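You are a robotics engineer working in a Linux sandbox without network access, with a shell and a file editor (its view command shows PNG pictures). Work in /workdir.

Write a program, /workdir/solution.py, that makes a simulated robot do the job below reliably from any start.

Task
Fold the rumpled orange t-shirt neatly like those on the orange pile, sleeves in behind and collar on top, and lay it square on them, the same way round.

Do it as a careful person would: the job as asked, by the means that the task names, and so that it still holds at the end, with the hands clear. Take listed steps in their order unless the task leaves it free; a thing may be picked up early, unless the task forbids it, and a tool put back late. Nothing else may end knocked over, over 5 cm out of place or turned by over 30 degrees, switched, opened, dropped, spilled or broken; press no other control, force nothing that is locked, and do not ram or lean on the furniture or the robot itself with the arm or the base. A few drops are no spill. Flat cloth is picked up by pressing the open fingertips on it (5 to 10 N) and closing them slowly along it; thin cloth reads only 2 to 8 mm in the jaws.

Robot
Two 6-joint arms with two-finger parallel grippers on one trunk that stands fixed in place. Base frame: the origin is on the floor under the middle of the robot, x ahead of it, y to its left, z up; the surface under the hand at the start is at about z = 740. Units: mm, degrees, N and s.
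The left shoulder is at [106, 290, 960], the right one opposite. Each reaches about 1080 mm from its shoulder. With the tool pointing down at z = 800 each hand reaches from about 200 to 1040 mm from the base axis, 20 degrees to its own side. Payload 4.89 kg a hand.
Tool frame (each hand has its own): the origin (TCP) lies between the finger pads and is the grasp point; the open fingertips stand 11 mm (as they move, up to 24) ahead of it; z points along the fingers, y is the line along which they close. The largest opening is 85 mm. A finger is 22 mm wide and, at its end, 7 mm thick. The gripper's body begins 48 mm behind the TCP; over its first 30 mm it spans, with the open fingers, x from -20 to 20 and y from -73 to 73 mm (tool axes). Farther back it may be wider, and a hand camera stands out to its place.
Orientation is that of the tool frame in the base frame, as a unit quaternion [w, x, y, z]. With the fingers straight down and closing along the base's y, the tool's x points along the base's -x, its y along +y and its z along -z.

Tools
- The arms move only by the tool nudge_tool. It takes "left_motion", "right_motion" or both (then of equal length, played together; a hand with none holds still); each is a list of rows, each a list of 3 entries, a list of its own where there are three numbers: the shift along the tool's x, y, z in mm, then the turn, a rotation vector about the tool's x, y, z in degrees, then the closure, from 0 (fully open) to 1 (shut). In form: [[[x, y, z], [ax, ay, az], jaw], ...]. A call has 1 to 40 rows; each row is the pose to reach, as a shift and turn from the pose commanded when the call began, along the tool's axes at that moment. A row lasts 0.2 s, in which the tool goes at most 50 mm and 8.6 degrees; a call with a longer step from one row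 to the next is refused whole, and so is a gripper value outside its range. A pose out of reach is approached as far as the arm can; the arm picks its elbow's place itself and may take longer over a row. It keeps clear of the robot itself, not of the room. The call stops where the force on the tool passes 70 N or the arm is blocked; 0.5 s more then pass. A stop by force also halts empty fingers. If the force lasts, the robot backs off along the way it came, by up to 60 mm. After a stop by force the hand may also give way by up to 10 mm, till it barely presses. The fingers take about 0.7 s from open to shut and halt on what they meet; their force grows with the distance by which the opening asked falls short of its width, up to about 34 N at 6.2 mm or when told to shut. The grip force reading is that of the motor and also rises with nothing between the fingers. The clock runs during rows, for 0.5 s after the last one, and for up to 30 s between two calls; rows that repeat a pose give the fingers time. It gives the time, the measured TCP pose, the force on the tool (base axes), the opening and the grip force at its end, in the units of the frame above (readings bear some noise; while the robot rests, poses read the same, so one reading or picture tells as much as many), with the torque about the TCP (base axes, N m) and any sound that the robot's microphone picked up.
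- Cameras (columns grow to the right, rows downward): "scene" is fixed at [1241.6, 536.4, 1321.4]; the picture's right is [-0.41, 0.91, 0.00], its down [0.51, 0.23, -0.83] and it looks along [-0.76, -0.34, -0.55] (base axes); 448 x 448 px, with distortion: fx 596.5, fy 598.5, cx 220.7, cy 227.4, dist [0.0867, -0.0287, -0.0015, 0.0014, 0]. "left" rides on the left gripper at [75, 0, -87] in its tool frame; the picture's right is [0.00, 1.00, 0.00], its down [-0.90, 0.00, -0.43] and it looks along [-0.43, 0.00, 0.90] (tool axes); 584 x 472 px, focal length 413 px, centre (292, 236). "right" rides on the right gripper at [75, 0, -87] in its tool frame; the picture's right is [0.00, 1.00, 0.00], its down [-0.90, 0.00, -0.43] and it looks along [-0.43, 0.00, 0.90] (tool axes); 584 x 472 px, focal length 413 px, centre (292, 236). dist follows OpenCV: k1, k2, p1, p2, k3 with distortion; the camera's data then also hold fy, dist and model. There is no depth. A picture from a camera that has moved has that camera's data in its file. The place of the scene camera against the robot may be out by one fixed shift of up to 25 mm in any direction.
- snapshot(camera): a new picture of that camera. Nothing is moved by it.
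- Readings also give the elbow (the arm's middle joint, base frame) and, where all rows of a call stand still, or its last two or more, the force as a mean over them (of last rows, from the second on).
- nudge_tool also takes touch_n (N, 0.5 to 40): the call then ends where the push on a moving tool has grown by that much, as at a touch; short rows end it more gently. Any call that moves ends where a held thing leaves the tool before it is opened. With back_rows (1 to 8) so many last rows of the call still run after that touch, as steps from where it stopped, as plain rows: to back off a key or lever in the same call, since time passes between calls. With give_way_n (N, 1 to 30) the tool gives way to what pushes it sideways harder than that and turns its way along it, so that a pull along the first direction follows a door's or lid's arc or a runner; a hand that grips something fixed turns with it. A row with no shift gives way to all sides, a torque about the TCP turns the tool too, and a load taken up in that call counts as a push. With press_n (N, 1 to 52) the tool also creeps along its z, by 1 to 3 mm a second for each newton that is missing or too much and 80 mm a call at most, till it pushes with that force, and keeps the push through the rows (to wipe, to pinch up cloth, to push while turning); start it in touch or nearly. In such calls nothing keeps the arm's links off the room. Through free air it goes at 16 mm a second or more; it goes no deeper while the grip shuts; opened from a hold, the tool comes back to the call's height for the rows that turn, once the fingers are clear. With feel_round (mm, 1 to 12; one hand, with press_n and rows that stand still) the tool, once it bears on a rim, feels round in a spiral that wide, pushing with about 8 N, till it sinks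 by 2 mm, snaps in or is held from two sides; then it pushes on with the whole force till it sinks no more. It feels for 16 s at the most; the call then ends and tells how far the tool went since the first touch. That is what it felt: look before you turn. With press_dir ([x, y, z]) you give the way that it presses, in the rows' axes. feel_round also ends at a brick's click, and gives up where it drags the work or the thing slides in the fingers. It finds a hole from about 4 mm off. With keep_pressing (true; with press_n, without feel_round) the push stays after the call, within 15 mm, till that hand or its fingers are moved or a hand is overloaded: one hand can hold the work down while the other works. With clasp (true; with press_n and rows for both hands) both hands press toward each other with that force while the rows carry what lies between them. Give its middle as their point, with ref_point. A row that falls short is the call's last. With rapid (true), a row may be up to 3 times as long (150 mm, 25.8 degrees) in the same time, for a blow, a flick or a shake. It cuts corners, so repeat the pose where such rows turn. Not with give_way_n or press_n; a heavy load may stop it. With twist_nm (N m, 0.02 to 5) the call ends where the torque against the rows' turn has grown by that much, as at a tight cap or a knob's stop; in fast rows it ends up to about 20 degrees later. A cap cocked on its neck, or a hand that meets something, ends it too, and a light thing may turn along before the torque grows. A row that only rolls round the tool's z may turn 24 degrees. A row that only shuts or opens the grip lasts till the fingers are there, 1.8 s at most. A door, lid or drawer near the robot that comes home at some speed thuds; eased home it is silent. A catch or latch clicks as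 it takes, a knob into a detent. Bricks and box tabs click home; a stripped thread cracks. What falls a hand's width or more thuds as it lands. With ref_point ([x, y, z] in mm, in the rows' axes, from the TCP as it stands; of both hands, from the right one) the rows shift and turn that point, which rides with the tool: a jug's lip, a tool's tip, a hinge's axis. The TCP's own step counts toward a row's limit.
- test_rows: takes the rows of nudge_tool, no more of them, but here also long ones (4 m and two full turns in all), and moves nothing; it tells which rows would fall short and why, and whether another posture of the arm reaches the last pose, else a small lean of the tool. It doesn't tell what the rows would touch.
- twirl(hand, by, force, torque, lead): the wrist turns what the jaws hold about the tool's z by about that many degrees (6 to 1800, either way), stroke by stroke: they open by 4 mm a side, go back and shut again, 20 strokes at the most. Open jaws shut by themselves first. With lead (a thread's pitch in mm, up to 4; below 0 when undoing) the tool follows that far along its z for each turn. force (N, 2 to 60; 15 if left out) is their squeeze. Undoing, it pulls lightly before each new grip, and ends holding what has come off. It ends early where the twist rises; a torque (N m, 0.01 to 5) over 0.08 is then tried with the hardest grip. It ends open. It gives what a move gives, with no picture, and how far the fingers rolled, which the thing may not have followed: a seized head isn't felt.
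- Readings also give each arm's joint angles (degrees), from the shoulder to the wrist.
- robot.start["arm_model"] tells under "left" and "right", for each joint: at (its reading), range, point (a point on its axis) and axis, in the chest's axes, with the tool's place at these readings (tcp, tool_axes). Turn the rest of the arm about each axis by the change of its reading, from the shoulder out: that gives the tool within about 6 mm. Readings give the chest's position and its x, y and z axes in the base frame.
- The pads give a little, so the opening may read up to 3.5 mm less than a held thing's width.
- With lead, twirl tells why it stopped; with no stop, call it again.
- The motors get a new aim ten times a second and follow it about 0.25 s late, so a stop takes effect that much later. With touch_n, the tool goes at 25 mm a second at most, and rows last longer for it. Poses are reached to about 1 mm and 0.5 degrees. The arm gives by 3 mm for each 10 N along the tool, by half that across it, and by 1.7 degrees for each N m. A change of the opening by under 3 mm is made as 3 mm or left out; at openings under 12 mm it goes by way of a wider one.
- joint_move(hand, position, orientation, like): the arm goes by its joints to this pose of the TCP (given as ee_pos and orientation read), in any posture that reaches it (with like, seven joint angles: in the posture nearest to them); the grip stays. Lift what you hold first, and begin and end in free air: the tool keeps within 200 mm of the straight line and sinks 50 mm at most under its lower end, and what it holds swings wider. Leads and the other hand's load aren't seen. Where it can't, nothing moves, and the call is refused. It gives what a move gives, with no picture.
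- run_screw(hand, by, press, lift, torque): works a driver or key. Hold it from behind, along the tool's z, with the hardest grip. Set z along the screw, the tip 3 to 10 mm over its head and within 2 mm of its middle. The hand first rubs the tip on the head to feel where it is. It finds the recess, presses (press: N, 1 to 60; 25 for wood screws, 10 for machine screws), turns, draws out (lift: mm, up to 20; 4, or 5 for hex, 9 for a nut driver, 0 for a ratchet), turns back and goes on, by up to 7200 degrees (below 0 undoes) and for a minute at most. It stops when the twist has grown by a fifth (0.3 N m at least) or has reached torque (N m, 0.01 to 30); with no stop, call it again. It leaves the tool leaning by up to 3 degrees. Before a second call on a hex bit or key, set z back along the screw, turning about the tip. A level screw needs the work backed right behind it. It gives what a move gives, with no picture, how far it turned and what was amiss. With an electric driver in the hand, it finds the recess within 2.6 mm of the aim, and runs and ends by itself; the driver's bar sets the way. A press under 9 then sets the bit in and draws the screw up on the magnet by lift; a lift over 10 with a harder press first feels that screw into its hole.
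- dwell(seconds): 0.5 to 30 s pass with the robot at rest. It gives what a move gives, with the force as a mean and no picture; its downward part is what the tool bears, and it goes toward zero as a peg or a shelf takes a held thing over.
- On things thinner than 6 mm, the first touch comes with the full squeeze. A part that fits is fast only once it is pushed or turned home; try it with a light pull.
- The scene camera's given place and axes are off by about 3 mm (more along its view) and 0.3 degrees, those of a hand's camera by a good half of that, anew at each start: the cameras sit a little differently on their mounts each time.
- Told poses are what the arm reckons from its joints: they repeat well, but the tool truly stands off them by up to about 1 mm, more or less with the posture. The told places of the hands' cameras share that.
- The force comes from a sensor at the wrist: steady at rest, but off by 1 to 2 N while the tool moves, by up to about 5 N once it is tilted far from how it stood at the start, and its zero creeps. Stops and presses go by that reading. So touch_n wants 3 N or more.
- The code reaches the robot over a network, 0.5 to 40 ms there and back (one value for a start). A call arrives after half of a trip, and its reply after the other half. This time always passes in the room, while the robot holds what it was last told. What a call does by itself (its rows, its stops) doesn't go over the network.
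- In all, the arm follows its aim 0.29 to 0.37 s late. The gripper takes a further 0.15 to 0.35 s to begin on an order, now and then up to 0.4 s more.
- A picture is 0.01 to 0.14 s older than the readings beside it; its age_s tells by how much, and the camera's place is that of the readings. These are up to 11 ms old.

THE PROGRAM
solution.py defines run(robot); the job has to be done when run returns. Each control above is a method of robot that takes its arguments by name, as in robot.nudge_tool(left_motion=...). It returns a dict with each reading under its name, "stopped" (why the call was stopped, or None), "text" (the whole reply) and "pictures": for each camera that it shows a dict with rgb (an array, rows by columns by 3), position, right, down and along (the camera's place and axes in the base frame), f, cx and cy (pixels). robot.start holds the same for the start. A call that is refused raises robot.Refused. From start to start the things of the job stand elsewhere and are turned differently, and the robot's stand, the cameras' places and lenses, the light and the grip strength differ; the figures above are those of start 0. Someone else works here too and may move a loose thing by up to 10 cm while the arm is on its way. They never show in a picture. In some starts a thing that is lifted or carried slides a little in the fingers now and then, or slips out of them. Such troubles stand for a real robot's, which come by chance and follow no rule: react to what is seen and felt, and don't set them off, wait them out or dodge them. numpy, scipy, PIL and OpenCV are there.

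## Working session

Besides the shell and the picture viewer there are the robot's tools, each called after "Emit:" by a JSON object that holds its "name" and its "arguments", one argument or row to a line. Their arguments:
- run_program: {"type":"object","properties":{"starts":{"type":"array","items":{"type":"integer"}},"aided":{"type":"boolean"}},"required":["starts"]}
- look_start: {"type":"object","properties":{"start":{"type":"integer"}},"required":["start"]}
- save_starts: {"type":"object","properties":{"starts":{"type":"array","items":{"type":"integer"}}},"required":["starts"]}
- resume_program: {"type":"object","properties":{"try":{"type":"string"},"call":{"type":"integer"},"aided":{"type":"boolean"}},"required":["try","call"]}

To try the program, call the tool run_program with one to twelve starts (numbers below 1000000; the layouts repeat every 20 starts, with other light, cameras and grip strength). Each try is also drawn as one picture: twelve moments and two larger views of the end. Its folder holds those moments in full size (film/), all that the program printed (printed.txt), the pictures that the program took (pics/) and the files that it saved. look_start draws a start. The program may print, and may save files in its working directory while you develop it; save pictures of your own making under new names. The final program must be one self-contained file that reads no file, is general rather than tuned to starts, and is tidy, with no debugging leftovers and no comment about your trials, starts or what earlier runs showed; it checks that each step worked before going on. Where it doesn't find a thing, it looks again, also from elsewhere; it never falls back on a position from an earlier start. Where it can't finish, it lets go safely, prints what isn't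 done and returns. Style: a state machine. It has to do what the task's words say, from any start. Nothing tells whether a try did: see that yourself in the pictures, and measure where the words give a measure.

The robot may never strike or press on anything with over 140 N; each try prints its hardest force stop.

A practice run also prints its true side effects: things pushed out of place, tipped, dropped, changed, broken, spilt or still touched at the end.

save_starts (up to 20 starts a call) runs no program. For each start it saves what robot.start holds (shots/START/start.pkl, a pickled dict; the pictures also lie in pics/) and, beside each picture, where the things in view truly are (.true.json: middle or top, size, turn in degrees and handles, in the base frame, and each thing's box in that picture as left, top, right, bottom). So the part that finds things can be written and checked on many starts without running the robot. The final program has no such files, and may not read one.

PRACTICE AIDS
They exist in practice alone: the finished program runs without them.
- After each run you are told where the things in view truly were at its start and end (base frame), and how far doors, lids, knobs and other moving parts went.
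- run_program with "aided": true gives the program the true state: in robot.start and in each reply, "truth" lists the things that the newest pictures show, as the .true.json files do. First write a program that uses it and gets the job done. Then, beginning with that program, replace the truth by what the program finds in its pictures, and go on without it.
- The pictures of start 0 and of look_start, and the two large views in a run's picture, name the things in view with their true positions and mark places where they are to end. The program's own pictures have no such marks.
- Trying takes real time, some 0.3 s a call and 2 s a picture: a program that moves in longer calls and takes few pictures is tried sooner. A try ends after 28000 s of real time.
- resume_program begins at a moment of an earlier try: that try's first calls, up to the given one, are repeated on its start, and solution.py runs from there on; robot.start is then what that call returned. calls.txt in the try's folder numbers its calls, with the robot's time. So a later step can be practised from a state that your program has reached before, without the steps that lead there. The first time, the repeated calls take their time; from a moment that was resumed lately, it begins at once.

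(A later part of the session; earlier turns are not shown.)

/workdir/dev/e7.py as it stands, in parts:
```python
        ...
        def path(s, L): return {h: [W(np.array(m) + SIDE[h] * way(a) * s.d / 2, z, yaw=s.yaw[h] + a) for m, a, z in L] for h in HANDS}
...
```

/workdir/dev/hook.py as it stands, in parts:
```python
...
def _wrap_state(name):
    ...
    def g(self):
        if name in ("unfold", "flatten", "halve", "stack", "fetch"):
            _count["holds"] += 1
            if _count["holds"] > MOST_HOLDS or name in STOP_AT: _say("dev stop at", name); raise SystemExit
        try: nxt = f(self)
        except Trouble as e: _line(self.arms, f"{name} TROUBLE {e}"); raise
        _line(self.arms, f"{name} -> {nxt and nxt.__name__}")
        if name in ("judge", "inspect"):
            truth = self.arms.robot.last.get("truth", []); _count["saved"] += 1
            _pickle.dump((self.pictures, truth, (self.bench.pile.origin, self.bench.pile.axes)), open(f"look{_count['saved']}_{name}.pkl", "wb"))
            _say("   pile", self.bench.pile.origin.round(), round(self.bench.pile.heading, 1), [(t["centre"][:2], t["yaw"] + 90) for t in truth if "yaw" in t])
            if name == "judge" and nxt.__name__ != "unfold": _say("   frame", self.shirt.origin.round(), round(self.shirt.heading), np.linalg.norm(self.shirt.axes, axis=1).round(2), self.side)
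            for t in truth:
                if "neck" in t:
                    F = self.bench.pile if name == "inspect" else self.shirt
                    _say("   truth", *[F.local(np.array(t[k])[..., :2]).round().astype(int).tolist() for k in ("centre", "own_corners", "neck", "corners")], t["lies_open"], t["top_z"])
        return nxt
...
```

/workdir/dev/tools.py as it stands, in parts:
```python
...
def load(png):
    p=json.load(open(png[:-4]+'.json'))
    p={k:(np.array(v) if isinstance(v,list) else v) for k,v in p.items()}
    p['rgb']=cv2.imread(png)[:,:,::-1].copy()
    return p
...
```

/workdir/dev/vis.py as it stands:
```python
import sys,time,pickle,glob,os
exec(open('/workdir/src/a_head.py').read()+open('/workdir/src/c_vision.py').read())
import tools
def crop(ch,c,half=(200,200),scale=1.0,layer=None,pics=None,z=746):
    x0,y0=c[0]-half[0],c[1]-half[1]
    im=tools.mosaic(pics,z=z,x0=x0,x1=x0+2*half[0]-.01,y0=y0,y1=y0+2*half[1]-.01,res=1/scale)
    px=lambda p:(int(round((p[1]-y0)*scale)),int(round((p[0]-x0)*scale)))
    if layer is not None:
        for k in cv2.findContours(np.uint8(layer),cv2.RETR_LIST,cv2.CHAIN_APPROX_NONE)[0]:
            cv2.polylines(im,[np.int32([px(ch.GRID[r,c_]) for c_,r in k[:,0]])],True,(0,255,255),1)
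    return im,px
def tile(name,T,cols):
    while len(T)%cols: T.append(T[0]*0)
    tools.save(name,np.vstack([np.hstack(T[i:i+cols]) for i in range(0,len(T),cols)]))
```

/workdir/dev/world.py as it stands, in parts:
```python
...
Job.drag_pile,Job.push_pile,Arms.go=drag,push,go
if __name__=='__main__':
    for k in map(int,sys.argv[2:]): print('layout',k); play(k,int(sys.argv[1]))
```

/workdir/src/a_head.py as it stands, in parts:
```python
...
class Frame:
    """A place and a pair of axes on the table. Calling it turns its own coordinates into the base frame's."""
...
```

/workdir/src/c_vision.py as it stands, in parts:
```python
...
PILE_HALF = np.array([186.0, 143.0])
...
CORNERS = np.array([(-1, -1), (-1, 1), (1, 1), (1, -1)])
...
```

```bash
cd /workdir; for k in 61 66 69; do echo == $k; cut -c1-230 runs/019_start$k/log.txt; done
```

```text
== 61
     fit pile 0.92
#12 [7s 19r] survey -> make_room l:[400, 701, 1260, 0, 0, 0] w85.2 r:[400, -459, 1260, 0, 0, 0] w85.2
#12 [7s 23r] make_room -> judge l:[400, 701, 1260, 0, 0, 0] w85.2 r:[400, -459, 1260, 0, 0, 0] w85.2
     fit halved 0.21
     fit flat 0.12
     fit spread 0.29
#12 [7s 31r] judge -> unfold l:[400, 701, 1260, 0, 0, 0] w85.2 r:[400, -459, 1260, 0, 0, 0] w85.2
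   pile [ 828. -235.] -2.7 []
   truth [502, 198] [[397, 295], [509, 215], [391, 165], [472, 300]] [624, 131] [[557, 305], [393, 296], [441, 102], [628, 138]] 0.13 881.0
#15 [21s 86r]   pinch  l:[552, 109, 742, -28, 0, 0] w3.6 r:[420, -450, 1100, 0, 0, 0] w85.2
#23 [39s 329r]   pinch  l:[538, 759, 876, -28, 0, 0] w3.2 r:[569, 126, 760, 0, 0, 0] w4.4
#24 [43s 376r]   lift 634 l:[956, 519, 1246, -46, 0, 0] w3.2 r:[792, -93, 1246, -18, 0, 0] w4.4
#28 [47s 422r]   pull_taut 720 l:[969, 566, 1246, -46, 0, 0] w3.2 r:[780, -140, 1246, -18, 0, 0] w4.4
#30 [53s 484r]   release  l:[523, 680, 822, -46, 0, 0] w40.0 r:[337, -16, 822, -18, 0, 0] w40.4
#30 [53s 484r] unfold -> look l:[523, 680, 822, -46, 0, 0] w40.0 r:[337, -16, 822, -18, 0, 0] w40.4
     find_pile True [ 829. -234.] -3.3
#38 [59s 496r] look -> judge l:[420, 450, 1100, 0, 0, 0] w85.2 r:[689, -229, 1260, 0, 0, 0] w85.2
     fit halved 0.53
     fit flat 0.5
     fit spread 0.96
     print [500. -10.]
#38 [59s 498r] judge -> flatten l:[420, 450, 1100, 0, 0, 0] w85.2 r:[689, -229, 1260, 0, 0, 0] w85.2
   pile [ 829. -234.] -3.3 []
   frame [325. 553.] -54 [1.01 1.  ] 1
   truth [391, 27] [[4, 237], [436, 154], [488, -337], [532, 332]] [657, -12] [[4, 237], [465, -352], [674, -83], [515, 352]] 0.69 768.0
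#41 [69s 554r]   pinch  l:[511, 674, 742, 126, 0, 0] w3.6 r:[845, 223, 747, 23, 0, 0] w3.2
#42 [72s 597r]   lift 570 l:[357, 661, 1380, 89, 0, 0] w3.2 r:[357, 92, 1380, -13, 0, 0] w2.8
#44 [80s 662r]   release  l:[837, 661, 822, 89, 0, 0] w40.4 r:[837, 92, 822, -13, 0, 0] w40.0
#44 [80s 662r] flatten -> look l:[837, 661, 822, 89, 0, 0] w40.4 r:[837, 92, 822, -13, 0, 0] w40.0
     find_pile True [ 829. -234.] -3.4
#52 [85s 674r] look -> judge l:[420, 450, 1100, 0, 0, 0] w85.2 r:[690, -226, 1260, 0, 0, 0] w85.2
     fit halved 0.5
     fit flat 0.83
     print [515.   8.]
#52 [85s 675r] judge -> halve l:[420, 450, 1100, 0, 0, 0] w85.2 r:[690, -226, 1260, 0, 0, 0] w85.2
   pile [ 829. -234.] -3.4 []
   frame [622. 655.] -95 [0.96 0.97] 1
   truth [366, 8] [[-17, 232], [-4, -226], [539, -165], [558, 191]] [614, 3] [[-17, 232], [-3, -229], [627, -217], [593, 280]] 0.83 766.0
#58 [102s 780r]   pinch  l:[794, 333, 742, -4, 0, 0] w2.0 r:[394, 345, 744, -5, 0, 10] w4.0
#59 [105s 813r]   lift 406 l:[891, 41, 1170, 22, 10, 0] w2.0 r:[524, -130, 1170, 22, 0, 0] w2.0
#61 [111s 869r]   release  l:[714, 422, 822, 22, 0, 0] w40.0 r:[346, 250, 822, 22, 0, 0] w40.0
#61 [111s 869r] halve -> look l:[714, 422, 822, 22, 0, 0] w40.0 r:[346, 250, 822, 22, 0, 0] w40.0
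     find_pile True [ 829. -234.] -3.3
#69 [117s 883r] look -> judge l:[420, 450, 1100, 0, 0, 0] w85.2 r:[690, -226, 1260, 0, 0, 0] w84.8
     fit halved 0.87
     print [498.  12.]
#69 [117s 884r] judge -> stack l:[420, 450, 1100, 0, 0, 0] w85.2 r:[690, -226, 1260, 0, 0, 0] w84.8
   pile [ 829. -234.] -3.3 []
   frame [392. 622.] -66 [1.03 0.99] 1
   truth [487, 12] [[560, 266], [586, -199], [552, -226], [537, 237]] [672, 6] [[329, 231], [331, -210], [564, -279], [559, 294]] 0.48 774.0
#72 [125s 948r]   pinch  l:[666, 367, 742, -66, 0, 0] w4.4 r:[788, 103, 744, -65, 0, 0] w4.0
   ! left hand out of reach, approached as far as the arm can row 16 (row 16: the arm would meet the other arm; short by 11.0 mm and 2.0 degrees)
#73 [129s 1000r]   lift 296 l:[667, -142, 1315, -5, 0, 0] w2.4 r:[958, -169, 1315, -4, 0, 0] w3.6
#76 [138s 1102r]   release  l:[666, -76, 863, -4, 0, 0] w40.4 r:[962, -93, 863, -3, 0, 0] w39.6
#76 [138s 1102r] stack -> inspect l:[666, -76, 863, -4, 0, 0] w40.4 r:[962, -93, 863, -3, 0, 0] w39.6
     print [-6.  2.]
#84 [146s 1116r] inspect -> fetch l:[420, 450, 1100, 0, 0, 0] w85.2 r:[836, -268, 1120, 0, 0, 0] w85.2
   pile [ 829. -234.] -3.3 [([827.0, -229.0], -3.0), ([844.0, -242.0], -6.0)]
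   truth [-55, -4] [[-190, -140], [-158, 143], [28, 11], [42, -51]] [165, -2] [[-208, 160], [-262, -111], [142, -127], [141, 133]] 0.33 837.0
dev stop at fetch
#84 [146s 1116r] put_pile_back -> None l:[420, 450, 1100, 0, 0, 0] w85.2 r:[836, -268, 1120, 0, 0, 0] w85.2
== 66
     fit pile 0.86
#12 [7s 24r] survey -> make_room l:[400, 525, 1260, 0, 0, 0] w85.2 r:[400, -635, 1260, 0, 0, 0] w85.2
#12 [7s 30r] make_room -> judge l:[400, 525, 1260, 0, 0, 0] w85.2 r:[400, -635, 1260, 0, 0, 0] w85.2
     fit halved 0.22
     fit flat 0.11
     fit spread 0.33
#12 [7s 35r] judge -> unfold l:[400, 525, 1260, 0, 0, 0] w85.2 r:[400, -635, 1260, 0, 0, 0] w85.2
   pile [ 756. -338.] -12.8 []
   truth [495, 207] [[571, 326], [483, 222], [611, 201], [497, 313]] [393, 113] [[405, 288], [575, 328], [578, 129], [388, 118]] 0.13 881.0
#16 [22s 102r]   pinch  l:[436, 64, 760, -27, 0, 0] w4.4 r:[420, -450, 1100, 0, 0, 0] w85.2
#24 [40s 320r]   pinch  l:[502, 709, 876, -27, 0, 0] w4.0 r:[489, 93, 760, 0, 0, 0] w6.8
#25 [43s 362r]   lift 616 l:[855, 525, 1246, -30, 0, 0] w4.0 r:[801, -89, 1246, -4, 0, 0] w6.8
#30 [48s 407r]   pull_taut 726 l:[860, 585, 1246, -30, 0, 0] w4.4 r:[796, -149, 1246, -4, 0, 0] w7.2
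#32 [54s 477r]   release  l:[402, 620, 822, -30, 0, 0] w40.4 r:[338, -104, 822, -4, 0, 0] w40.0
#32 [54s 477r] unfold -> look l:[402, 620, 822, -30, 0, 0] w40.4 r:[338, -104, 822, -4, 0, 0] w40.0
     find_pile True [ 755. -336.] -13.0
#40 [60s 490r] look -> judge l:[420, 450, 1100, 0, 0, 0] w85.2 r:[619, -307, 1260, 0, 0, 0] w85.2
     fit halved 0.67
     fit flat 0.34
     fit spread 0.64
#40 [60s 491r] judge -> unfold l:[420, 450, 1100, 0, 0, 0] w85.2 r:[619, -307, 1260, 0, 0, 0] w85.2
   pile [ 755. -336.] -13.0 []
   truth [434, 92] [[8, 225], [445, 276], [717, 0], [537, 327]] [663, -25] [[-1, 222], [620, -174], [714, 25], [11, 231]] 0.46 777.0
#44 [71s 560r]   pinch  l:[328, -114, 760, -122, 0, 0] w6.8 r:[420, -564, 1100, 0, 0, 0] w85.2
#52 [88s 768r]   pinch  l:[502, 709, 876, -112, 0, 0] w6.4 r:[490, 121, 760, 0, 0, 0] w5.6
#53 [91s 800r]   lift 589 l:[854, 523, 1246, -116, 0, 0] w6.0 r:[803, -63, 1246, -4, 0, 0] w5.6
#57 [94s 839r]   pull_taut 675 l:[858, 571, 1246, -116, 0, 0] w6.4 r:[798, -111, 1246, -4, 0, 0] w5.6
#59 [101s 936r]   release  l:[399, 606, 822, -111, 0, 0] w40.4 r:[341, -66, 822, -4, 0, 0] w40.4
#59 [101s 936r] unfold -> look l:[399, 606, 822, -111, 0, 0] w40.4 r:[341, -66, 822, -4, 0, 0] w40.4
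     find_pile True [ 755. -336.] -12.9
#67 [107s 952r] look -> judge l:[420, 450, 1100, 0, 0, 0] w85.2 r:[619, -305, 1260, 0, 0, 0] w85.2
     fit halved 0.57
     fit flat 0.41
     fit spread 0.56
#67 [107s 954r] judge -> unfold l:[420, 450, 1100, 0, 0, 0] w85.2 r:[619, -305, 1260, 0, 0, 0] w85.2
   pile [ 755. -336.] -12.9 []
   truth [328, 144] [[713, 35], [516, 342], [50, 221], [431, 247]] [95, 152] [[11, 38], [686, -8], [530, 325], [42, 248]] 0.48 786.0
#70 [116s 1009r]   pinch  l:[348, -83, 743, -110, 0, 0] w3.2 r:[420, -532, 1100, 0, 0, 0] w85.2
#78 [134s 1186r]   pinch  l:[502, 709, 876, -110, 0, 0] w2.0 r:[506, 132, 760, 0, 0, 0] w4.0
#79 [137s 1217r]   lift 577 l:[853, 517, 1246, -115, 0, 0] w2.0 r:[803, -57, 1246, -6, 0, 0] w3.6
#83 [141s 1240r]   pull_taut 663 l:[858, 565, 1246, -115, 0, 0] w2.0 r:[799, -105, 1246, -6, 0, 0] w4.0
#85 [146s 1285r]   release  l:[399, 600, 822, -112, 0, 0] w40.0 r:[341, -60, 822, -6, 0, 0] w40.0
#85 [146s 1285r] unfold -> look l:[399, 600, 822, -112, 0, 0] w40.0 r:[341, -60, 822, -6, 0, 0] w40.0
     find_pile True [ 756. -336.] -12.9
#93 [152s 1297r] look -> judge l:[420, 450, 1100, 0, 0, 0] w85.2 r:[619, -305, 1260, 0, 0, 0] w85.2
     fit halved 0.6
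     fit flat 0.4
     fit spread 0.75
     print [513.  -2.]
#93 [152s 1299r] judge -> flatten l:[420, 450, 1100, 0, 0, 0] w85.2 r:[619, -305, 1260, 0, 0, 0] w85.2
   pile [ 756. -336.] -12.9 []
   frame [219. 449.] -45 [1.01 1.  ] 1
   truth [398, 39] [[53, 263], [435, 159], [540, -264], [511, 334]] [643, 4] [[29, 239], [432, -294], [657, -83], [498, 358]] 0.66 795.0
   stopped stopped in row 13 (left hand): the force on the tool passed its limit at 70 N (the readings are from after the stop); the commanded pose is now the measured one
#96 [162s 1335r] flatten TROUBLE stopped in row 13 (left hand): the force on the tool passed its limit at 70 N (the readings are from after the stop); the commanded pose is now the measured one l:[383, 600, 740, 135, 0, 0] w0.0 r:
#96 [162s 1335r] recover -> survey l:[383, 600, 740, 135, 0, 0] w0.0 r:[782, 205, 745, 10, 0, 0] w4.0
     fit pile 0.86
#108 [170s 1368r] survey -> make_room l:[400, 525, 1260, 0, 0, 0] w85.2 r:[400, -635, 1260, 0, 0, 0] w85.2
#108 [170s 1369r] make_room -> judge l:[400, 525, 1260, 0, 0, 0] w85.2 r:[400, -635, 1260, 0, 0, 0] w85.2
     fit halved 0.67
     fit flat 0.36
     fit spread 0.64
#108 [170s 1371r] judge -> unfold l:[400, 525, 1260, 0, 0, 0] w85.2 r:[400, -635, 1260, 0, 0, 0] w85.2
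   pile [ 756. -338.] -12.8 []
   truth [417, 84] [[31, 230], [427, 214], [626, -178], [535, 325]] [637, 134] [[13, 213], [524, -230], [682, 74], [518, 345]] 0.6 809.0
#111 [184s 1415r]   pinch  l:[335, -65, 744, -133, 0, 0] w3.6 r:[420, -513, 1100, 0, 0, 0] w85.2
#119 [201s 1604r]   pinch  l:[502, 709, 876, -112, 0, 0] w3.2 r:[454, 162, 760, 0, 0, 0] w6.4
#120 [204s 1640r]   lift 549 l:[852, 491, 1246, -112, 0, 0] w3.2 r:[804, -55, 1246, 0, 0, 0] w4.4
#123 [207s 1666r]   pull_taut 611 l:[855, 527, 1246, -112, 0, 0] w3.2 r:[801, -91, 1246, 0, 0, 0] w4.4
#125 [213s 1725r]   release  l:[397, 562, 822, -112, 0, 0] w40.0 r:[343, -46, 822, 0, 0, 0] w40.4
#125 [213s 1725r] unfold -> look l:[397, 562, 822, -112, 0, 0] w40.0 r:[343, -46, 822, 0, 0, 0] w40.4
     find_pile True [ 756. -337.] -12.9
#133 [219s 1738r] look -> judge l:[420, 450, 1100, 0, 0, 0] w83.6 r:[619, -307, 1260, 0, 0, 0] w85.2
     fit halved 0.54
     fit flat 0.44
     fit spread 0.75
     print None
#133 [219s 1739r] judge -> unfold l:[420, 450, 1100, 0, 0, 0] w83.6 r:[619, -307, 1260, 0, 0, 0] w85.2
   pile [ 756. -337.] -12.9 []
   truth [403, 38] [[109, 229], [496, 138], [383, -204], [529, 337]] [651, 4] [[413, -305], [80, 217], [509, 357], [660, -69]] 0.58 773.0
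#136 [229s 1792r]   pinch  l:[343, -68, 743, -123, 0, 0] w4.0 r:[420, -518, 1100, 0, 0, 0] w85.2
#144 [247s 2043r]   pinch  l:[502, 709, 876, -112, 0, 0] w3.6 r:[503, 55, 760, 0, 0, 0] w2.8
#145 [250s 2090r]   lift 654 l:[857, 543, 1246, -117, 0, 0] w3.6 r:[800, -108, 1246, -5, 0, 0] w2.8
#148 [253s 2117r]   pull_taut 716 l:[860, 579, 1246, -117, 0, 0] w3.6 r:[797, -143, 1246, -5, 0, 0] w2.8
#150 [258s 2186r]   release  l:[401, 614, 822, -110, 0, 0] w39.6 r:[339, -98, 822, -5, 0, 0] w40.0
#150 [258s 2186r] unfold -> look l:[401, 614, 822, -110, 0, 0] w39.6 r:[339, -98, 822, -5, 0, 0] w40.0
     find_pile True [ 756. -336.] -12.8
#158 [264s 2198r] look -> judge l:[420, 450, 1100, 0, 0, 0] w85.2 r:[619, -305, 1260, 0, 0, 0] w85.2
     fit halved 0.68
     fit flat 0.55
     fit spread 0.82
     print None
#158 [264s 2200r] judge -> flatten l:[420, 450, 1100, 0, 0, 0] w85.2 r:[619, -305, 1260, 0, 0, 0] w85.2
   pile [ 756. -336.] -12.8 []
   frame [570. 526.] -118 [1.01 1.  ] -1
   truth [312, 80] [[-37, -184], [22, 224], [515, 347], [293, 208]] [626, 90] [[-33, -204], [665, 72], [497, 363], [21, 237]] 0.6 770.0
dev stop at flatten
#158 [264s 2200r] put_pile_back -> None l:[420, 450, 1100, 0, 0, 0] w85.2 r:[619, -305, 1260, 0, 0, 0] w85.2
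== 69
     fit pile 0.94
#12 [7s 20r] survey -> make_room l:[400, 552, 1260, 0, 0, 0] w85.1 r:[400, -608, 1260, 0, 0, 0] w85.1
#12 [7s 26r] make_room -> judge l:[400, 552, 1260, 0, 0, 0] w85.1 r:[400, -608, 1260, 0, 0, 0] w85.1
     fit halved 0.27
     fit flat 0.15
     fit spread 0.33
#12 [7s 33r] judge -> unfold l:[400, 552, 1260, 0, 0, 0] w85.1 r:[400, -608, 1260, 0, 0, 0] w85.1
   pile [ 730. -337.] 20.5 []
   truth [492, 205] [[567, 324], [479, 219], [607, 200], [493, 309]] [392, 109] [[410, 294], [570, 326], [575, 127], [386, 113]] 0.13 881.0
#15 [21s 90r]   pinch  l:[652, 19, 742, -29, 0, 0] w3.7 r:[420, -450, 1100, 0, 0, 0] w85.1
#23 [38s 318r]   pinch  l:[622, 659, 876, -29, 0, 0] w3.7 r:[619, 58, 760, 0, 0, 0] w4.8
#24 [41s 358r]   lift 601 l:[952, 403, 1246, -44, 0, 0] w3.7 r:[797, -177, 1246, -15, 0, 0] w4.8
#29 [46s 399r]   pull_taut 711 l:[968, 461, 1246, -44, 0, 0] w3.7 r:[781, -235, 1246, -15, 0, 0] w5.3
#31 [51s 458r]   release  l:[522, 575, 822, -44, 0, 0] w40.5 r:[338, -111, 822, -15, 0, 0] w40.0
#31 [51s 458r] unfold -> look l:[522, 575, 822, -44, 0, 0] w40.5 r:[338, -111, 822, -15, 0, 0] w40.0
     find_pile True [ 728. -337.] 20.4
#39 [56s 474r] look -> judge l:[420, 450, 1100, 0, 0, 0] w84.9 r:[599, -387, 1260, 0, 0, 0] w85.1
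     fit halved 0.69
     fit flat 0.4
     fit spread 0.85
     print None
#39 [56s 478r] judge -> flatten l:[420, 450, 1100, 0, 0, 0] w84.9 r:[599, -387, 1260, 0, 0, 0] w85.1
   pile [ 728. -337.] 20.4 []
   frame [311. 530.] -75 [1.01 0.99] -1
   truth [439, 96] [[26, 233], [450, 191], [727, -23], [530, 327]] [675, 5] [[17, 228], [646, -115], [731, 1], [41, 238]] 0.44 781.0
#42 [66s 524r]   pinch  l:[525, 583, 740, 105, 0, 0] w2.3 r:[677, 47, 743, 105, 0, 0] w3.2
#43 [69s 566r]   lift 565 l:[911, 607, 1380, 89, 0, 0] w2.3 r:[911, 42, 1380, 89, 0, 0] w2.3
#45 [75s 628r]   release  l:[431, 607, 822, 89, 0, 0] w40.5 r:[431, 42, 822, 89, 0, 0] w40.7
#45 [75s 628r] flatten -> look l:[431, 607, 822, 89, 0, 0] w40.5 r:[431, 42, 822, 89, 0, 0] w40.7
     find_pile True [ 728. -337.] 20.5
#53 [81s 641r] look -> judge l:[420, 450, 1100, 0, 0, 0] w85.1 r:[597, -386, 1260, 0, 0, 0] w85.1
     fit halved 0.5
     fit flat 0.92
     print None
#53 [81s 643r] judge -> flatten l:[420, 450, 1100, 0, 0, 0] w85.1 r:[597, -386, 1260, 0, 0, 0] w85.1
   pile [ 728. -337.] 20.5 []
   frame [660. 591.] -90 [0.96 0.98] -1
   truth [365, -3] [[-1, -222], [4, 214], [534, 94], [563, -115]] [660, -15] [[-2, 240], [-4, -239], [610, -229], [601, 214]] 0.82 770.0
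#59 [96s 755r]   pinch  l:[879, 572, 742, 90, 0, 0] w3.7 r:[879, 45, 744, 51, 0, 0] w3.9
#60 [99s 785r]   lift 535 l:[911, 592, 1380, 90, 0, 0] w3.7 r:[911, 57, 1380, 51, 0, 0] w3.9
#62 [105s 835r]   release  l:[431, 592, 822, 90, 0, 0] w40.5 r:[431, 57, 822, 51, 0, 0] w40.0
#62 [105s 835r] flatten -> look l:[431, 592, 822, 90, 0, 0] w40.5 r:[431, 57, 822, 51, 0, 0] w40.0
     find_pile True [ 728. -337.] 20.4
#70 [111s 849r] look -> judge l:[420, 450, 1100, 0, 0, 0] w84.9 r:[597, -386, 1260, 0, 0, 0] w85.1
     fit halved 0.5
     fit flat 0.93
     print [525.  50.]
#70 [111s 851r] judge -> halve l:[420, 450, 1100, 0, 0, 0] w84.9 r:[597, -386, 1260, 0, 0, 0] w85.1
   pile [ 728. -337.] 20.4 []
   frame [633. 611.] -88 [0.95 1.  ] 1
   truth [373, 9] [[0, 195], [-1, -203], [537, -121], [498, 259]] [657, -10] [[-1, 241], [-3, -232], [612, -217], [571, 238]] 0.84 782.0
#74 [123s 965r]   pinch  l:[845, 311, 760, 2, 0, 0] w2.8 r:[430, 285, 760, 2, 0, 0] w4.4
#75 [126s 1034r]   lift 421 l:[925, -56, 1170, 8, 10, 0] w2.8 r:[510, -129, 1170, 8, 0, 10] w4.4
#77 [132s 1122r]   release  l:[852, 358, 822, 8, 0, 0] w40.5 r:[437, 285, 822, 8, 0, 0] w40.5
#77 [132s 1122r] halve -> look l:[852, 358, 822, 8, 0, 0] w40.5 r:[437, 285, 822, 8, 0, 0] w40.5
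     find_pile True [ 728. -337.] 20.4
#85 [138s 1133r] look -> judge l:[420, 450, 1100, 0, 0, 0] w84.9 r:[597, -386, 1260, 0, 0, 0] w85.1
     fit halved 0.88
     print [514.  50.]
#85 [138s 1134r] judge -> stack l:[420, 450, 1100, 0, 0, 0] w84.9 r:[597, -386, 1260, 0, 0, 0] w85.1
   pile [ 728. -337.] 20.4 []
   frame [597. 615.] -80 [0.97 0.99] 1
   truth [488, 7] [[627, 210], [620, -188], [591, -180], [528, 266]] [676, -35] [[323, 249], [324, -236], [620, -229], [624, 255]] 0.45 783.0
#88 [144s 1144r]   drag_pile  l:[420, 450, 1100, 0, 0, 0] w84.9 r:[709, -283, 762, -4, 0, 0] w86.5
#88 [144s 1144r] stack -> look l:[420, 450, 1100, 0, 0, 0] w84.9 r:[709, -283, 762, -4, 0, 0] w86.5
     find_pile True [ 715. -304.] 20.3
#96 [150s 1155r] look -> judge l:[420, 450, 1100, 0, 0, 0] w84.9 r:[576, -330, 1260, 0, 0, 0] w85.1
     fit halved 0.89
     print [514.  50.]
#96 [150s 1156r] judge -> stack l:[420, 450, 1100, 0, 0, 0] w84.9 r:[576, -330, 1260, 0, 0, 0] w85.1
   pile [ 715. -304.] 20.3 []
   frame [598. 615.] -80 [0.97 0.99] 1
   truth [488, 6] [[627, 209], [620, -189], [591, -181], [528, 266]] [676, -35] [[323, 249], [323, -237], [619, -229], [624, 254]] 0.45 783.0
#99 [157s 1166r]   drag_pile  l:[420, 450, 1100, 0, 0, 0] w84.9 r:[694, -248, 763, -2, 0, 0] w85.6
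#99 [157s 1166r] stack -> look l:[420, 450, 1100, 0, 0, 0] w84.9 r:[694, -248, 763, -2, 0, 0] w85.6
     find_pile True [ 697. -256.] 20.1
#107 [162s 1178r] look -> judge l:[420, 450, 1100, 0, 0, 0] w84.9 r:[563, -297, 1260, 0, 0, 0] w85.1
     fit halved 0.88
     print [515.  50.]
#107 [162s 1179r] judge -> stack l:[420, 450, 1100, 0, 0, 0] w84.9 r:[563, -297, 1260, 0, 0, 0] w85.1
   pile [ 697. -256.] 20.1 []
   frame [598. 615.] -80 [0.97 0.99] 1
   truth [488, 7] [[626, 210], [620, -188], [591, -180], [527, 266]] [676, -35] [[322, 249], [324, -237], [620, -229], [624, 255]] 0.45 783.0
dev stop at stack
#111 [172s 1191r]   push_pile  l:[420, 450, 1100, 0, 0, 0] w84.9 r:[661, -161, 744, -70, 0, 0] w69.7
     find_pile True [ 724. -337.] 20.2
#113 [174s 1194r] put_pile_back -> None l:[420, 450, 1100, 0, 0, 0] w84.9 r:[597, -385, 1260, 0, 0, 0] w84.4
```

View /workdir/runs/019_start61/film.png

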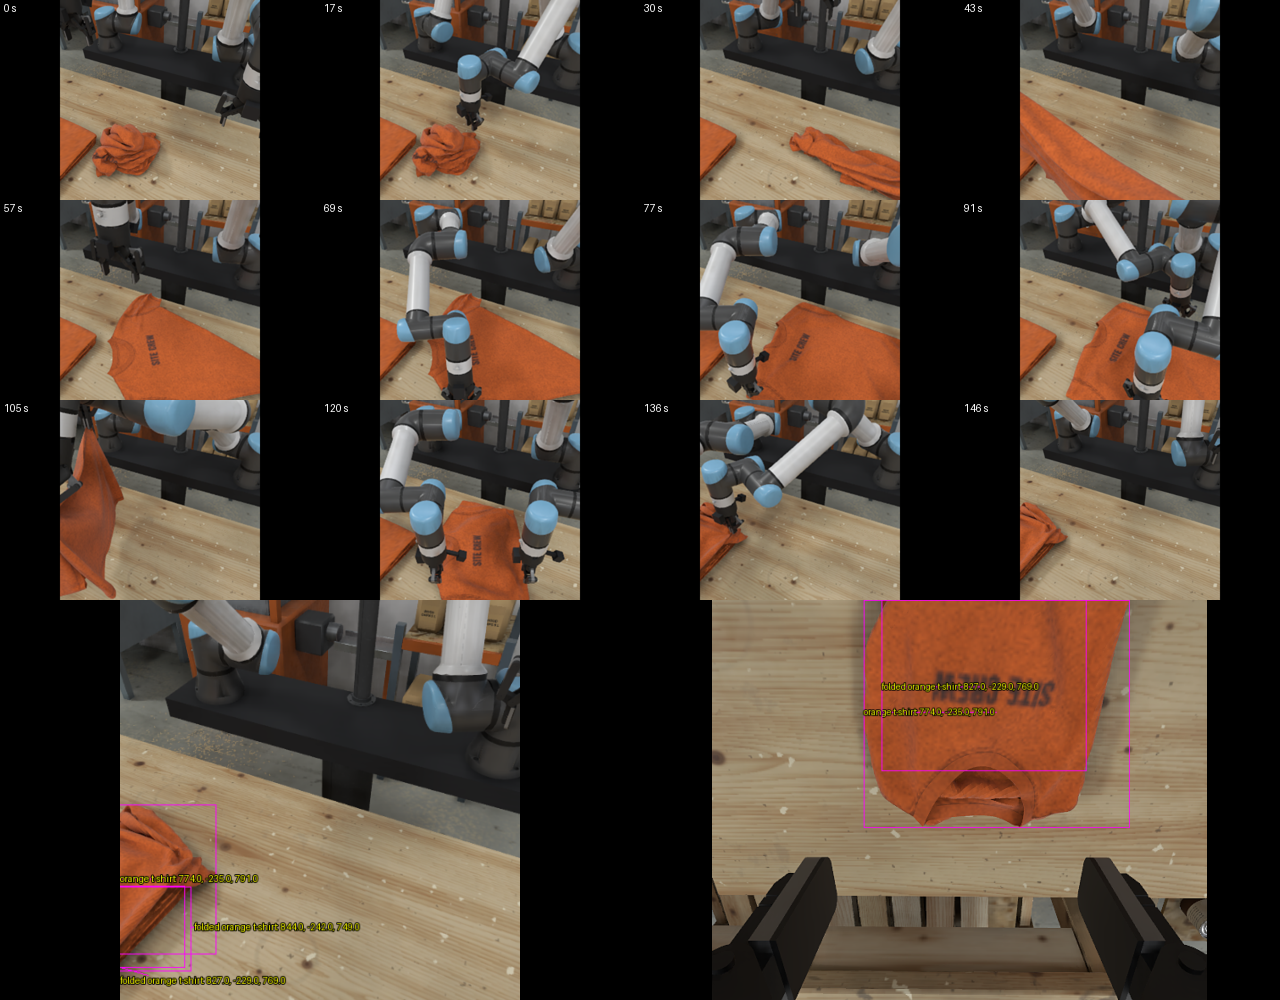

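```bash
cd /workdir/dev; cat > looks.py <<'E'
exec(open('/workdir/dev/vis.py').read())
def looks(name,runs,pick=None,cols=4,scale=.42,half=(400,450)):
    T=[]
    for r in runs:
        fs=sorted(glob.glob(f'/workdir/runs/{r}/look*_*.pkl'),key=lambda f:int(f.split('look')[-1].split('_')[0]))
        for f in (pick(fs) if pick else fs):
            pics,tr,pile=pickle.load(open(f,'rb')); sh=[t for t in tr if 'neck' in t]
            c=np.array(sh[0]['centre'][:2]) if sh else pile[0]
            ins='inspect' in f
            im,px=crop(None,pile[0] if ins else c,(half[0]*.7,half[1]*.7) if ins else half,scale/.7 if ins else scale,None,pics,z=795 if ins else 746)
            if ins: cv2.polylines(im,[np.int32([px(p) for p in Frame(*pile)(CORNERS*PILE_HALF)])],True,(255,255,255),1)
            for t in sh:
                for i,q in enumerate(t['own_corners']+[t['neck']]): cv2.putText(im,str(i),tuple(np.add(px(q),(-4,4)).tolist()),0,.45,(0,255,255),1)
            cv2.putText(im,r[4:]+' '+os.path.basename(f)[:-4],(3,14),0,.45,(255,255,0)); T.append(cv2.resize(im,(int(2*half[1]*scale),int(2*half[0]*scale))))
    tile(name,T,cols)
if __name__=='__main__': looks(sys.argv[1],sys.argv[2:],lambda fs:fs[1:])
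E
python3 - <<'E'
__name__='x'
exec(open('looks.py').read())
looks('l19',['019_start60','019_start61','019_start62','019_start77'],lambda fs:[f for f in fs if 1][-4:] if len(fs)==5 else fs[1:4]+fs[-1:])
looks('l19b',['019_start66','019_start69'],lambda fs:fs[1:7])
E
cd ..; for k in 60 62 77; do echo == $k; grep -E "pinch|lift|taut|truth|frame|!|pile  |fit (spread|flat|halved) 0.[7-9]" runs/019_start$k/log.txt | cut -c1-200; done
```

```text
== 60
#15 [20s 44r]   drag_pile  l:[420, 450, 1100, 0, 0, 0] w85.0 r:[673, -315, 762, 22, 0, 0] w86.2
   truth [485, 218] [[361, 290], [472, 205], [484, 333], [380, 217]] [586, 119] [[410, 125], [359, 294], [560, 303], [581, 113]] 0.13 881.0
#30 [43s 126r]   pinch  l:[728, 388, 741, -33, 0, 0] w3.5 r:[420, -450, 1100, 0, 0, 0] w85.0
#37 [59s 349r]   pinch  l:[634, 721, 876, -33, 0, 0] w3.5 r:[664, 103, 746, 0, 0, 0] w4.3
#38 [62s 394r]   lift 618 l:[954, 522, 1246, -50, 0, 0] w3.5 r:[794, -76, 1246, -18, 0, 0] w3.9
#44 [67s 458r]   pull_taut 752 l:[973, 591, 1246, -50, 0, 0] w3.5 r:[776, -145, 1246, -18, 0, 0] w4.3
     fit spread 0.93
   frame [341. 586.] -57 [1.01 1.01] 1
   truth [388, 34] [[-4, 238], [427, 147], [536, -294], [527, 341]] [661, -3] [[-4, 238], [527, -295], [677, -79], [511, 359]] 0.68 766.0
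#57 [89s 604r]   pinch  l:[532, 700, 741, 123, 0, 0] w3.9 r:[843, 234, 746, 24, 0, 0] w2.0
#58 [92s 642r]   lift 569 l:[405, 599, 1380, 90, 0, 0] w3.9 r:[405, 30, 1380, -9, 0, 0] w2.0
     fit flat 0.81
   frame [683. 606.] -97 [0.96 0.97] 1
   truth [356, 7] [[-29, 217], [-2, -223], [535, -248], [549, 197]] [645, 20] [[-29, 217], [-2, -223], [621, -212], [560, 292]] 0.83 770.0
#71 [114s 757r]   pinch  l:[840, 270, 741, -7, 0, 0] w3.5 r:[436, 313, 742, -7, 0, 0] w2.7
#72 [118s 792r]   lift 411 l:[954, -60, 1170, 14, 10, -10] w3.1 r:[557, -166, 1170, 14, 0, 10] w2.3
     fit halved 0.9
   frame [578. 598.] -74 [1.01 1.01] 1
   truth [485, 0] [[651, 228], [598, -214], [526, -259], [554, 247]] [661, 3] [[328, 231], [337, -237], [565, -289], [649, 240]] 0.5 785.0
#86 [140s 939r]   pinch  l:[812, 313, 760, -74, 0, 0] w2.3 r:[886, 39, 760, 46, 0, 0] w3.9
#87 [144s 995r]   lift 289 l:[519, -199, 1319, -8, 0, 0] w2.3 r:[805, -241, 1319, 113, 0, 0] w3.9
   truth [-48, 2] [[-181, -110], [-160, 75], [68, 3], [33, -13]] [161, -6] [[-224, 168], [-269, -93], [158, -153], [123, 150]] 0.36 830.0
#102 [171s 1176r]   push_pile  l:[420, 450, 1100, 0, 0, 0] w83.5 r:[691, -197, 744, -98, 0, 0] w70.6
== 62
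   truth [475, 199] [[422, 331], [490, 211], [361, 215], [493, 303]] [559, 86] [[579, 261], [418, 332], [379, 137], [565, 90]] 0.13 881.0
#15 [23s 89r]   pinch  l:[564, -423, 744, -37, 0, 0] w3.6 r:[420, -872, 1100, 0, 0, 0] w85.3
#22 [39s 292r]   pinch  l:[502, 455, 876, -37, 0, 0] w2.5 r:[599, -186, 745, 0, 0, 0] w4.0
#23 [42s 330r]   lift 649 l:[830, 232, 1246, -45, 0, 0] w2.5 r:[830, -416, 1246, -9, 0, 0] w3.6
#28 [47s 375r]   pull_taut 759 l:[830, 292, 1246, -45, 0, 0] w2.5 r:[830, -476, 1246, -9, 0, 0] w4.0
     fit spread 0.98
   frame [207.  95.] -38 [1. 1.] 1
   truth [401, 24] [[6, 244], [446, 151], [523, -363], [535, 327]] [667, -15] [[6, 244], [503, -373], [688, -91], [518, 349]] 0.7 763.0
#41 [69s 506r]   pinch  l:[359, 260, 742, -38, 0, 0] w2.9 r:[799, -75, 742, -38, 0, 0] w3.6
#42 [73s 559r]   lift 561 l:[357, 221, 1380, -91, 0, 0] w2.5 r:[357, -340, 1380, -90, 0, 0] w3.2
     fit flat 0.87
   frame [606. 215.] -91 [0.99 0.97] 1
   truth [352, -1] [[-3, 237], [9, -225], [493, -180], [550, 159]] [658, -1] [[-4, 245], [7, -246], [594, -223], [601, 255]] 0.84 778.0
#55 [95s 693r]   pinch  l:[796, -105, 742, -1, 0, 0] w3.6 r:[390, -114, 742, -1, 0, 0] w2.9
#56 [98s 721r]   lift 411 l:[882, -86, 1170, 13, 0, 0] w3.2 r:[485, -192, 1170, 12, 0, 0] w2.9
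     fit halved 0.88
   frame [497. 557.] -75 [0.98 1.  ] 1
   truth [485, 7] [[650, 250], [652, -207], [490, -247], [551, 234]] [659, 2] [[322, 237], [326, -224], [654, -219], [651, 250]] 0.49 772.0
#69 [121s 817r]   drag_pile  l:[420, 450, 1100, 0, 0, 0] w85.3 r:[743, -413, 762, -38, 0, 0] w86.0
     fit halved 0.88
   frame [496. 557.] -75 [0.98 1.01] 1
   truth [485, 8] [[650, 250], [651, -206], [490, -247], [551, 235]] [659, 2] [[322, 237], [326, -223], [654, -218], [651, 250]] 0.49 772.0
#80 [134s 841r]   drag_pile  l:[420, 450, 1100, 0, 0, 0] w85.3 r:[755, -371, 762, -12, 0, 0] w85.7
     fit halved 0.88
   frame [497. 556.] -75 [0.98 1.  ] 1
   truth [485, 8] [[651, 250], [651, -207], [489, -247], [552, 234]] [659, 2] [[322, 237], [325, -223], [654, -219], [652, 250]] 0.49 772.0
#91 [149s 933r]   pinch  l:[724, 279, 744, -75, 0, 0] w3.2 r:[799, 14, 745, -75, 0, 0] w4.0
#92 [153s 994r]   lift 280 l:[609, -281, 1319, -13, 0, 0] w2.9 r:[882, -343, 1319, -13, 0, 0] w3.6
   truth [-52, 5] [[-181, -79], [-156, 135], [38, 45], [28, -48]] [164, 2] [[-164, 169], [-265, -98], [148, -119], [137, 137]] 0.31 830.0
#107 [181s 1184r]   push_pile  l:[420, 450, 1100, 0, 0, 0] w83.5 r:[746, -579, 744, 77, 0, 0] w69.1
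== 77
   truth [494, 207] [[570, 326], [482, 220], [609, 200], [497, 312]] [392, 113] [[413, 296], [574, 327], [577, 127], [386, 117]] 0.13 881.0
#15 [22s 93r]   pinch  l:[528, 15, 744, -31, 0, 0] w3.1 r:[420, -450, 1100, 0, 0, 0] w85.3
#23 [40s 313r]   pinch  l:[502, 603, 876, -31, 0, 0] w3.1 r:[470, -25, 760, 0, 0, 0] w6.1
#24 [44s 358r]   lift 629 l:[856, 473, 1246, -34, 0, 0] w3.1 r:[801, -154, 1246, -2, 0, 0] w6.1
#28 [48s 405r]   pull_taut 715 l:[860, 521, 1246, -34, 0, 0] w3.1 r:[797, -201, 1246, -2, 0, 0] w6.1
     fit spread 0.95
   frame [220. 431.] -51 [1.   1.01] 1
   truth [406, 40] [[2, 232], [452, 197], [512, -269], [528, 334]] [673, -4] [[0, 221], [524, -295], [690, 70], [508, 353]] 0.64 784.0
#41 [70s 536r]   pinch  l:[405, 560, 740, 129, 0, 0] w4.1 r:[761, 131, 742, 129, 0, 0] w3.7
#42 [74s 579r]   lift 565 l:[357, 551, 1380, 89, 0, 0] w4.1 r:[357, -14, 1380, 89, 0, 0] w3.1
     fit flat 0.93
   frame [631. 549.] -94 [0.98 0.98] 1
   truth [355, 1] [[-20, 216], [-3, -230], [501, -191], [549, 160]] [663, 9] [[-20, 216], [-3, -230], [610, -213], [594, 255]] 0.85 771.0
#58 [103s 781r]   pinch  l:[799, 220, 743, -4, 0, 0] w4.8 r:[398, 232, 742, -4, 0, 0] w3.7
#59 [106s 815r]   lift 406 l:[911, -23, 1170, 18, 0, 0] w3.1 r:[530, -162, 1170, 18, 0, 10] w3.1
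     fit halved 0.88
   frame [485. 589.] -69 [0.97 1.  ] 1
   truth [479, -2] [[633, 230], [626, -215], [489, -255], [493, 235]] [665, 1] [[322, 235], [321, -235], [633, -224], [633, 230]] 0.49 777.0
#72 [125s 896r]   drag_pile  l:[420, 450, 1100, 0, 0, 0] w84.7 r:[547, -330, 762, -12, 0, 0] w86.4
     fit halved 0.88
   frame [484. 588.] -69 [0.97 1.  ] 1
   truth [479, -2] [[633, 230], [625, -215], [489, -255], [493, 235]] [665, 1] [[322, 235], [320, -234], [633, -224], [633, 230]] 0.49 777.0
#83 [141s 979r]   pinch  l:[737, 335, 744, -69, 0, 0] w2.7 r:[835, 78, 744, -69, 0, 0] w2.7
#84 [146s 1043r]   lift 280 l:[385, -290, 1319, -4, 0, -30] w2.4 r:[665, -307, 1319, -4, 0, 20] w2.7
   truth [-60, 7] [[-189, -125], [-150, 147], [29, 59], [9, -31]] [157, -5] [[-207, 163], [-260, -113], [156, -114], [129, 131]] 0.32 840.0
```

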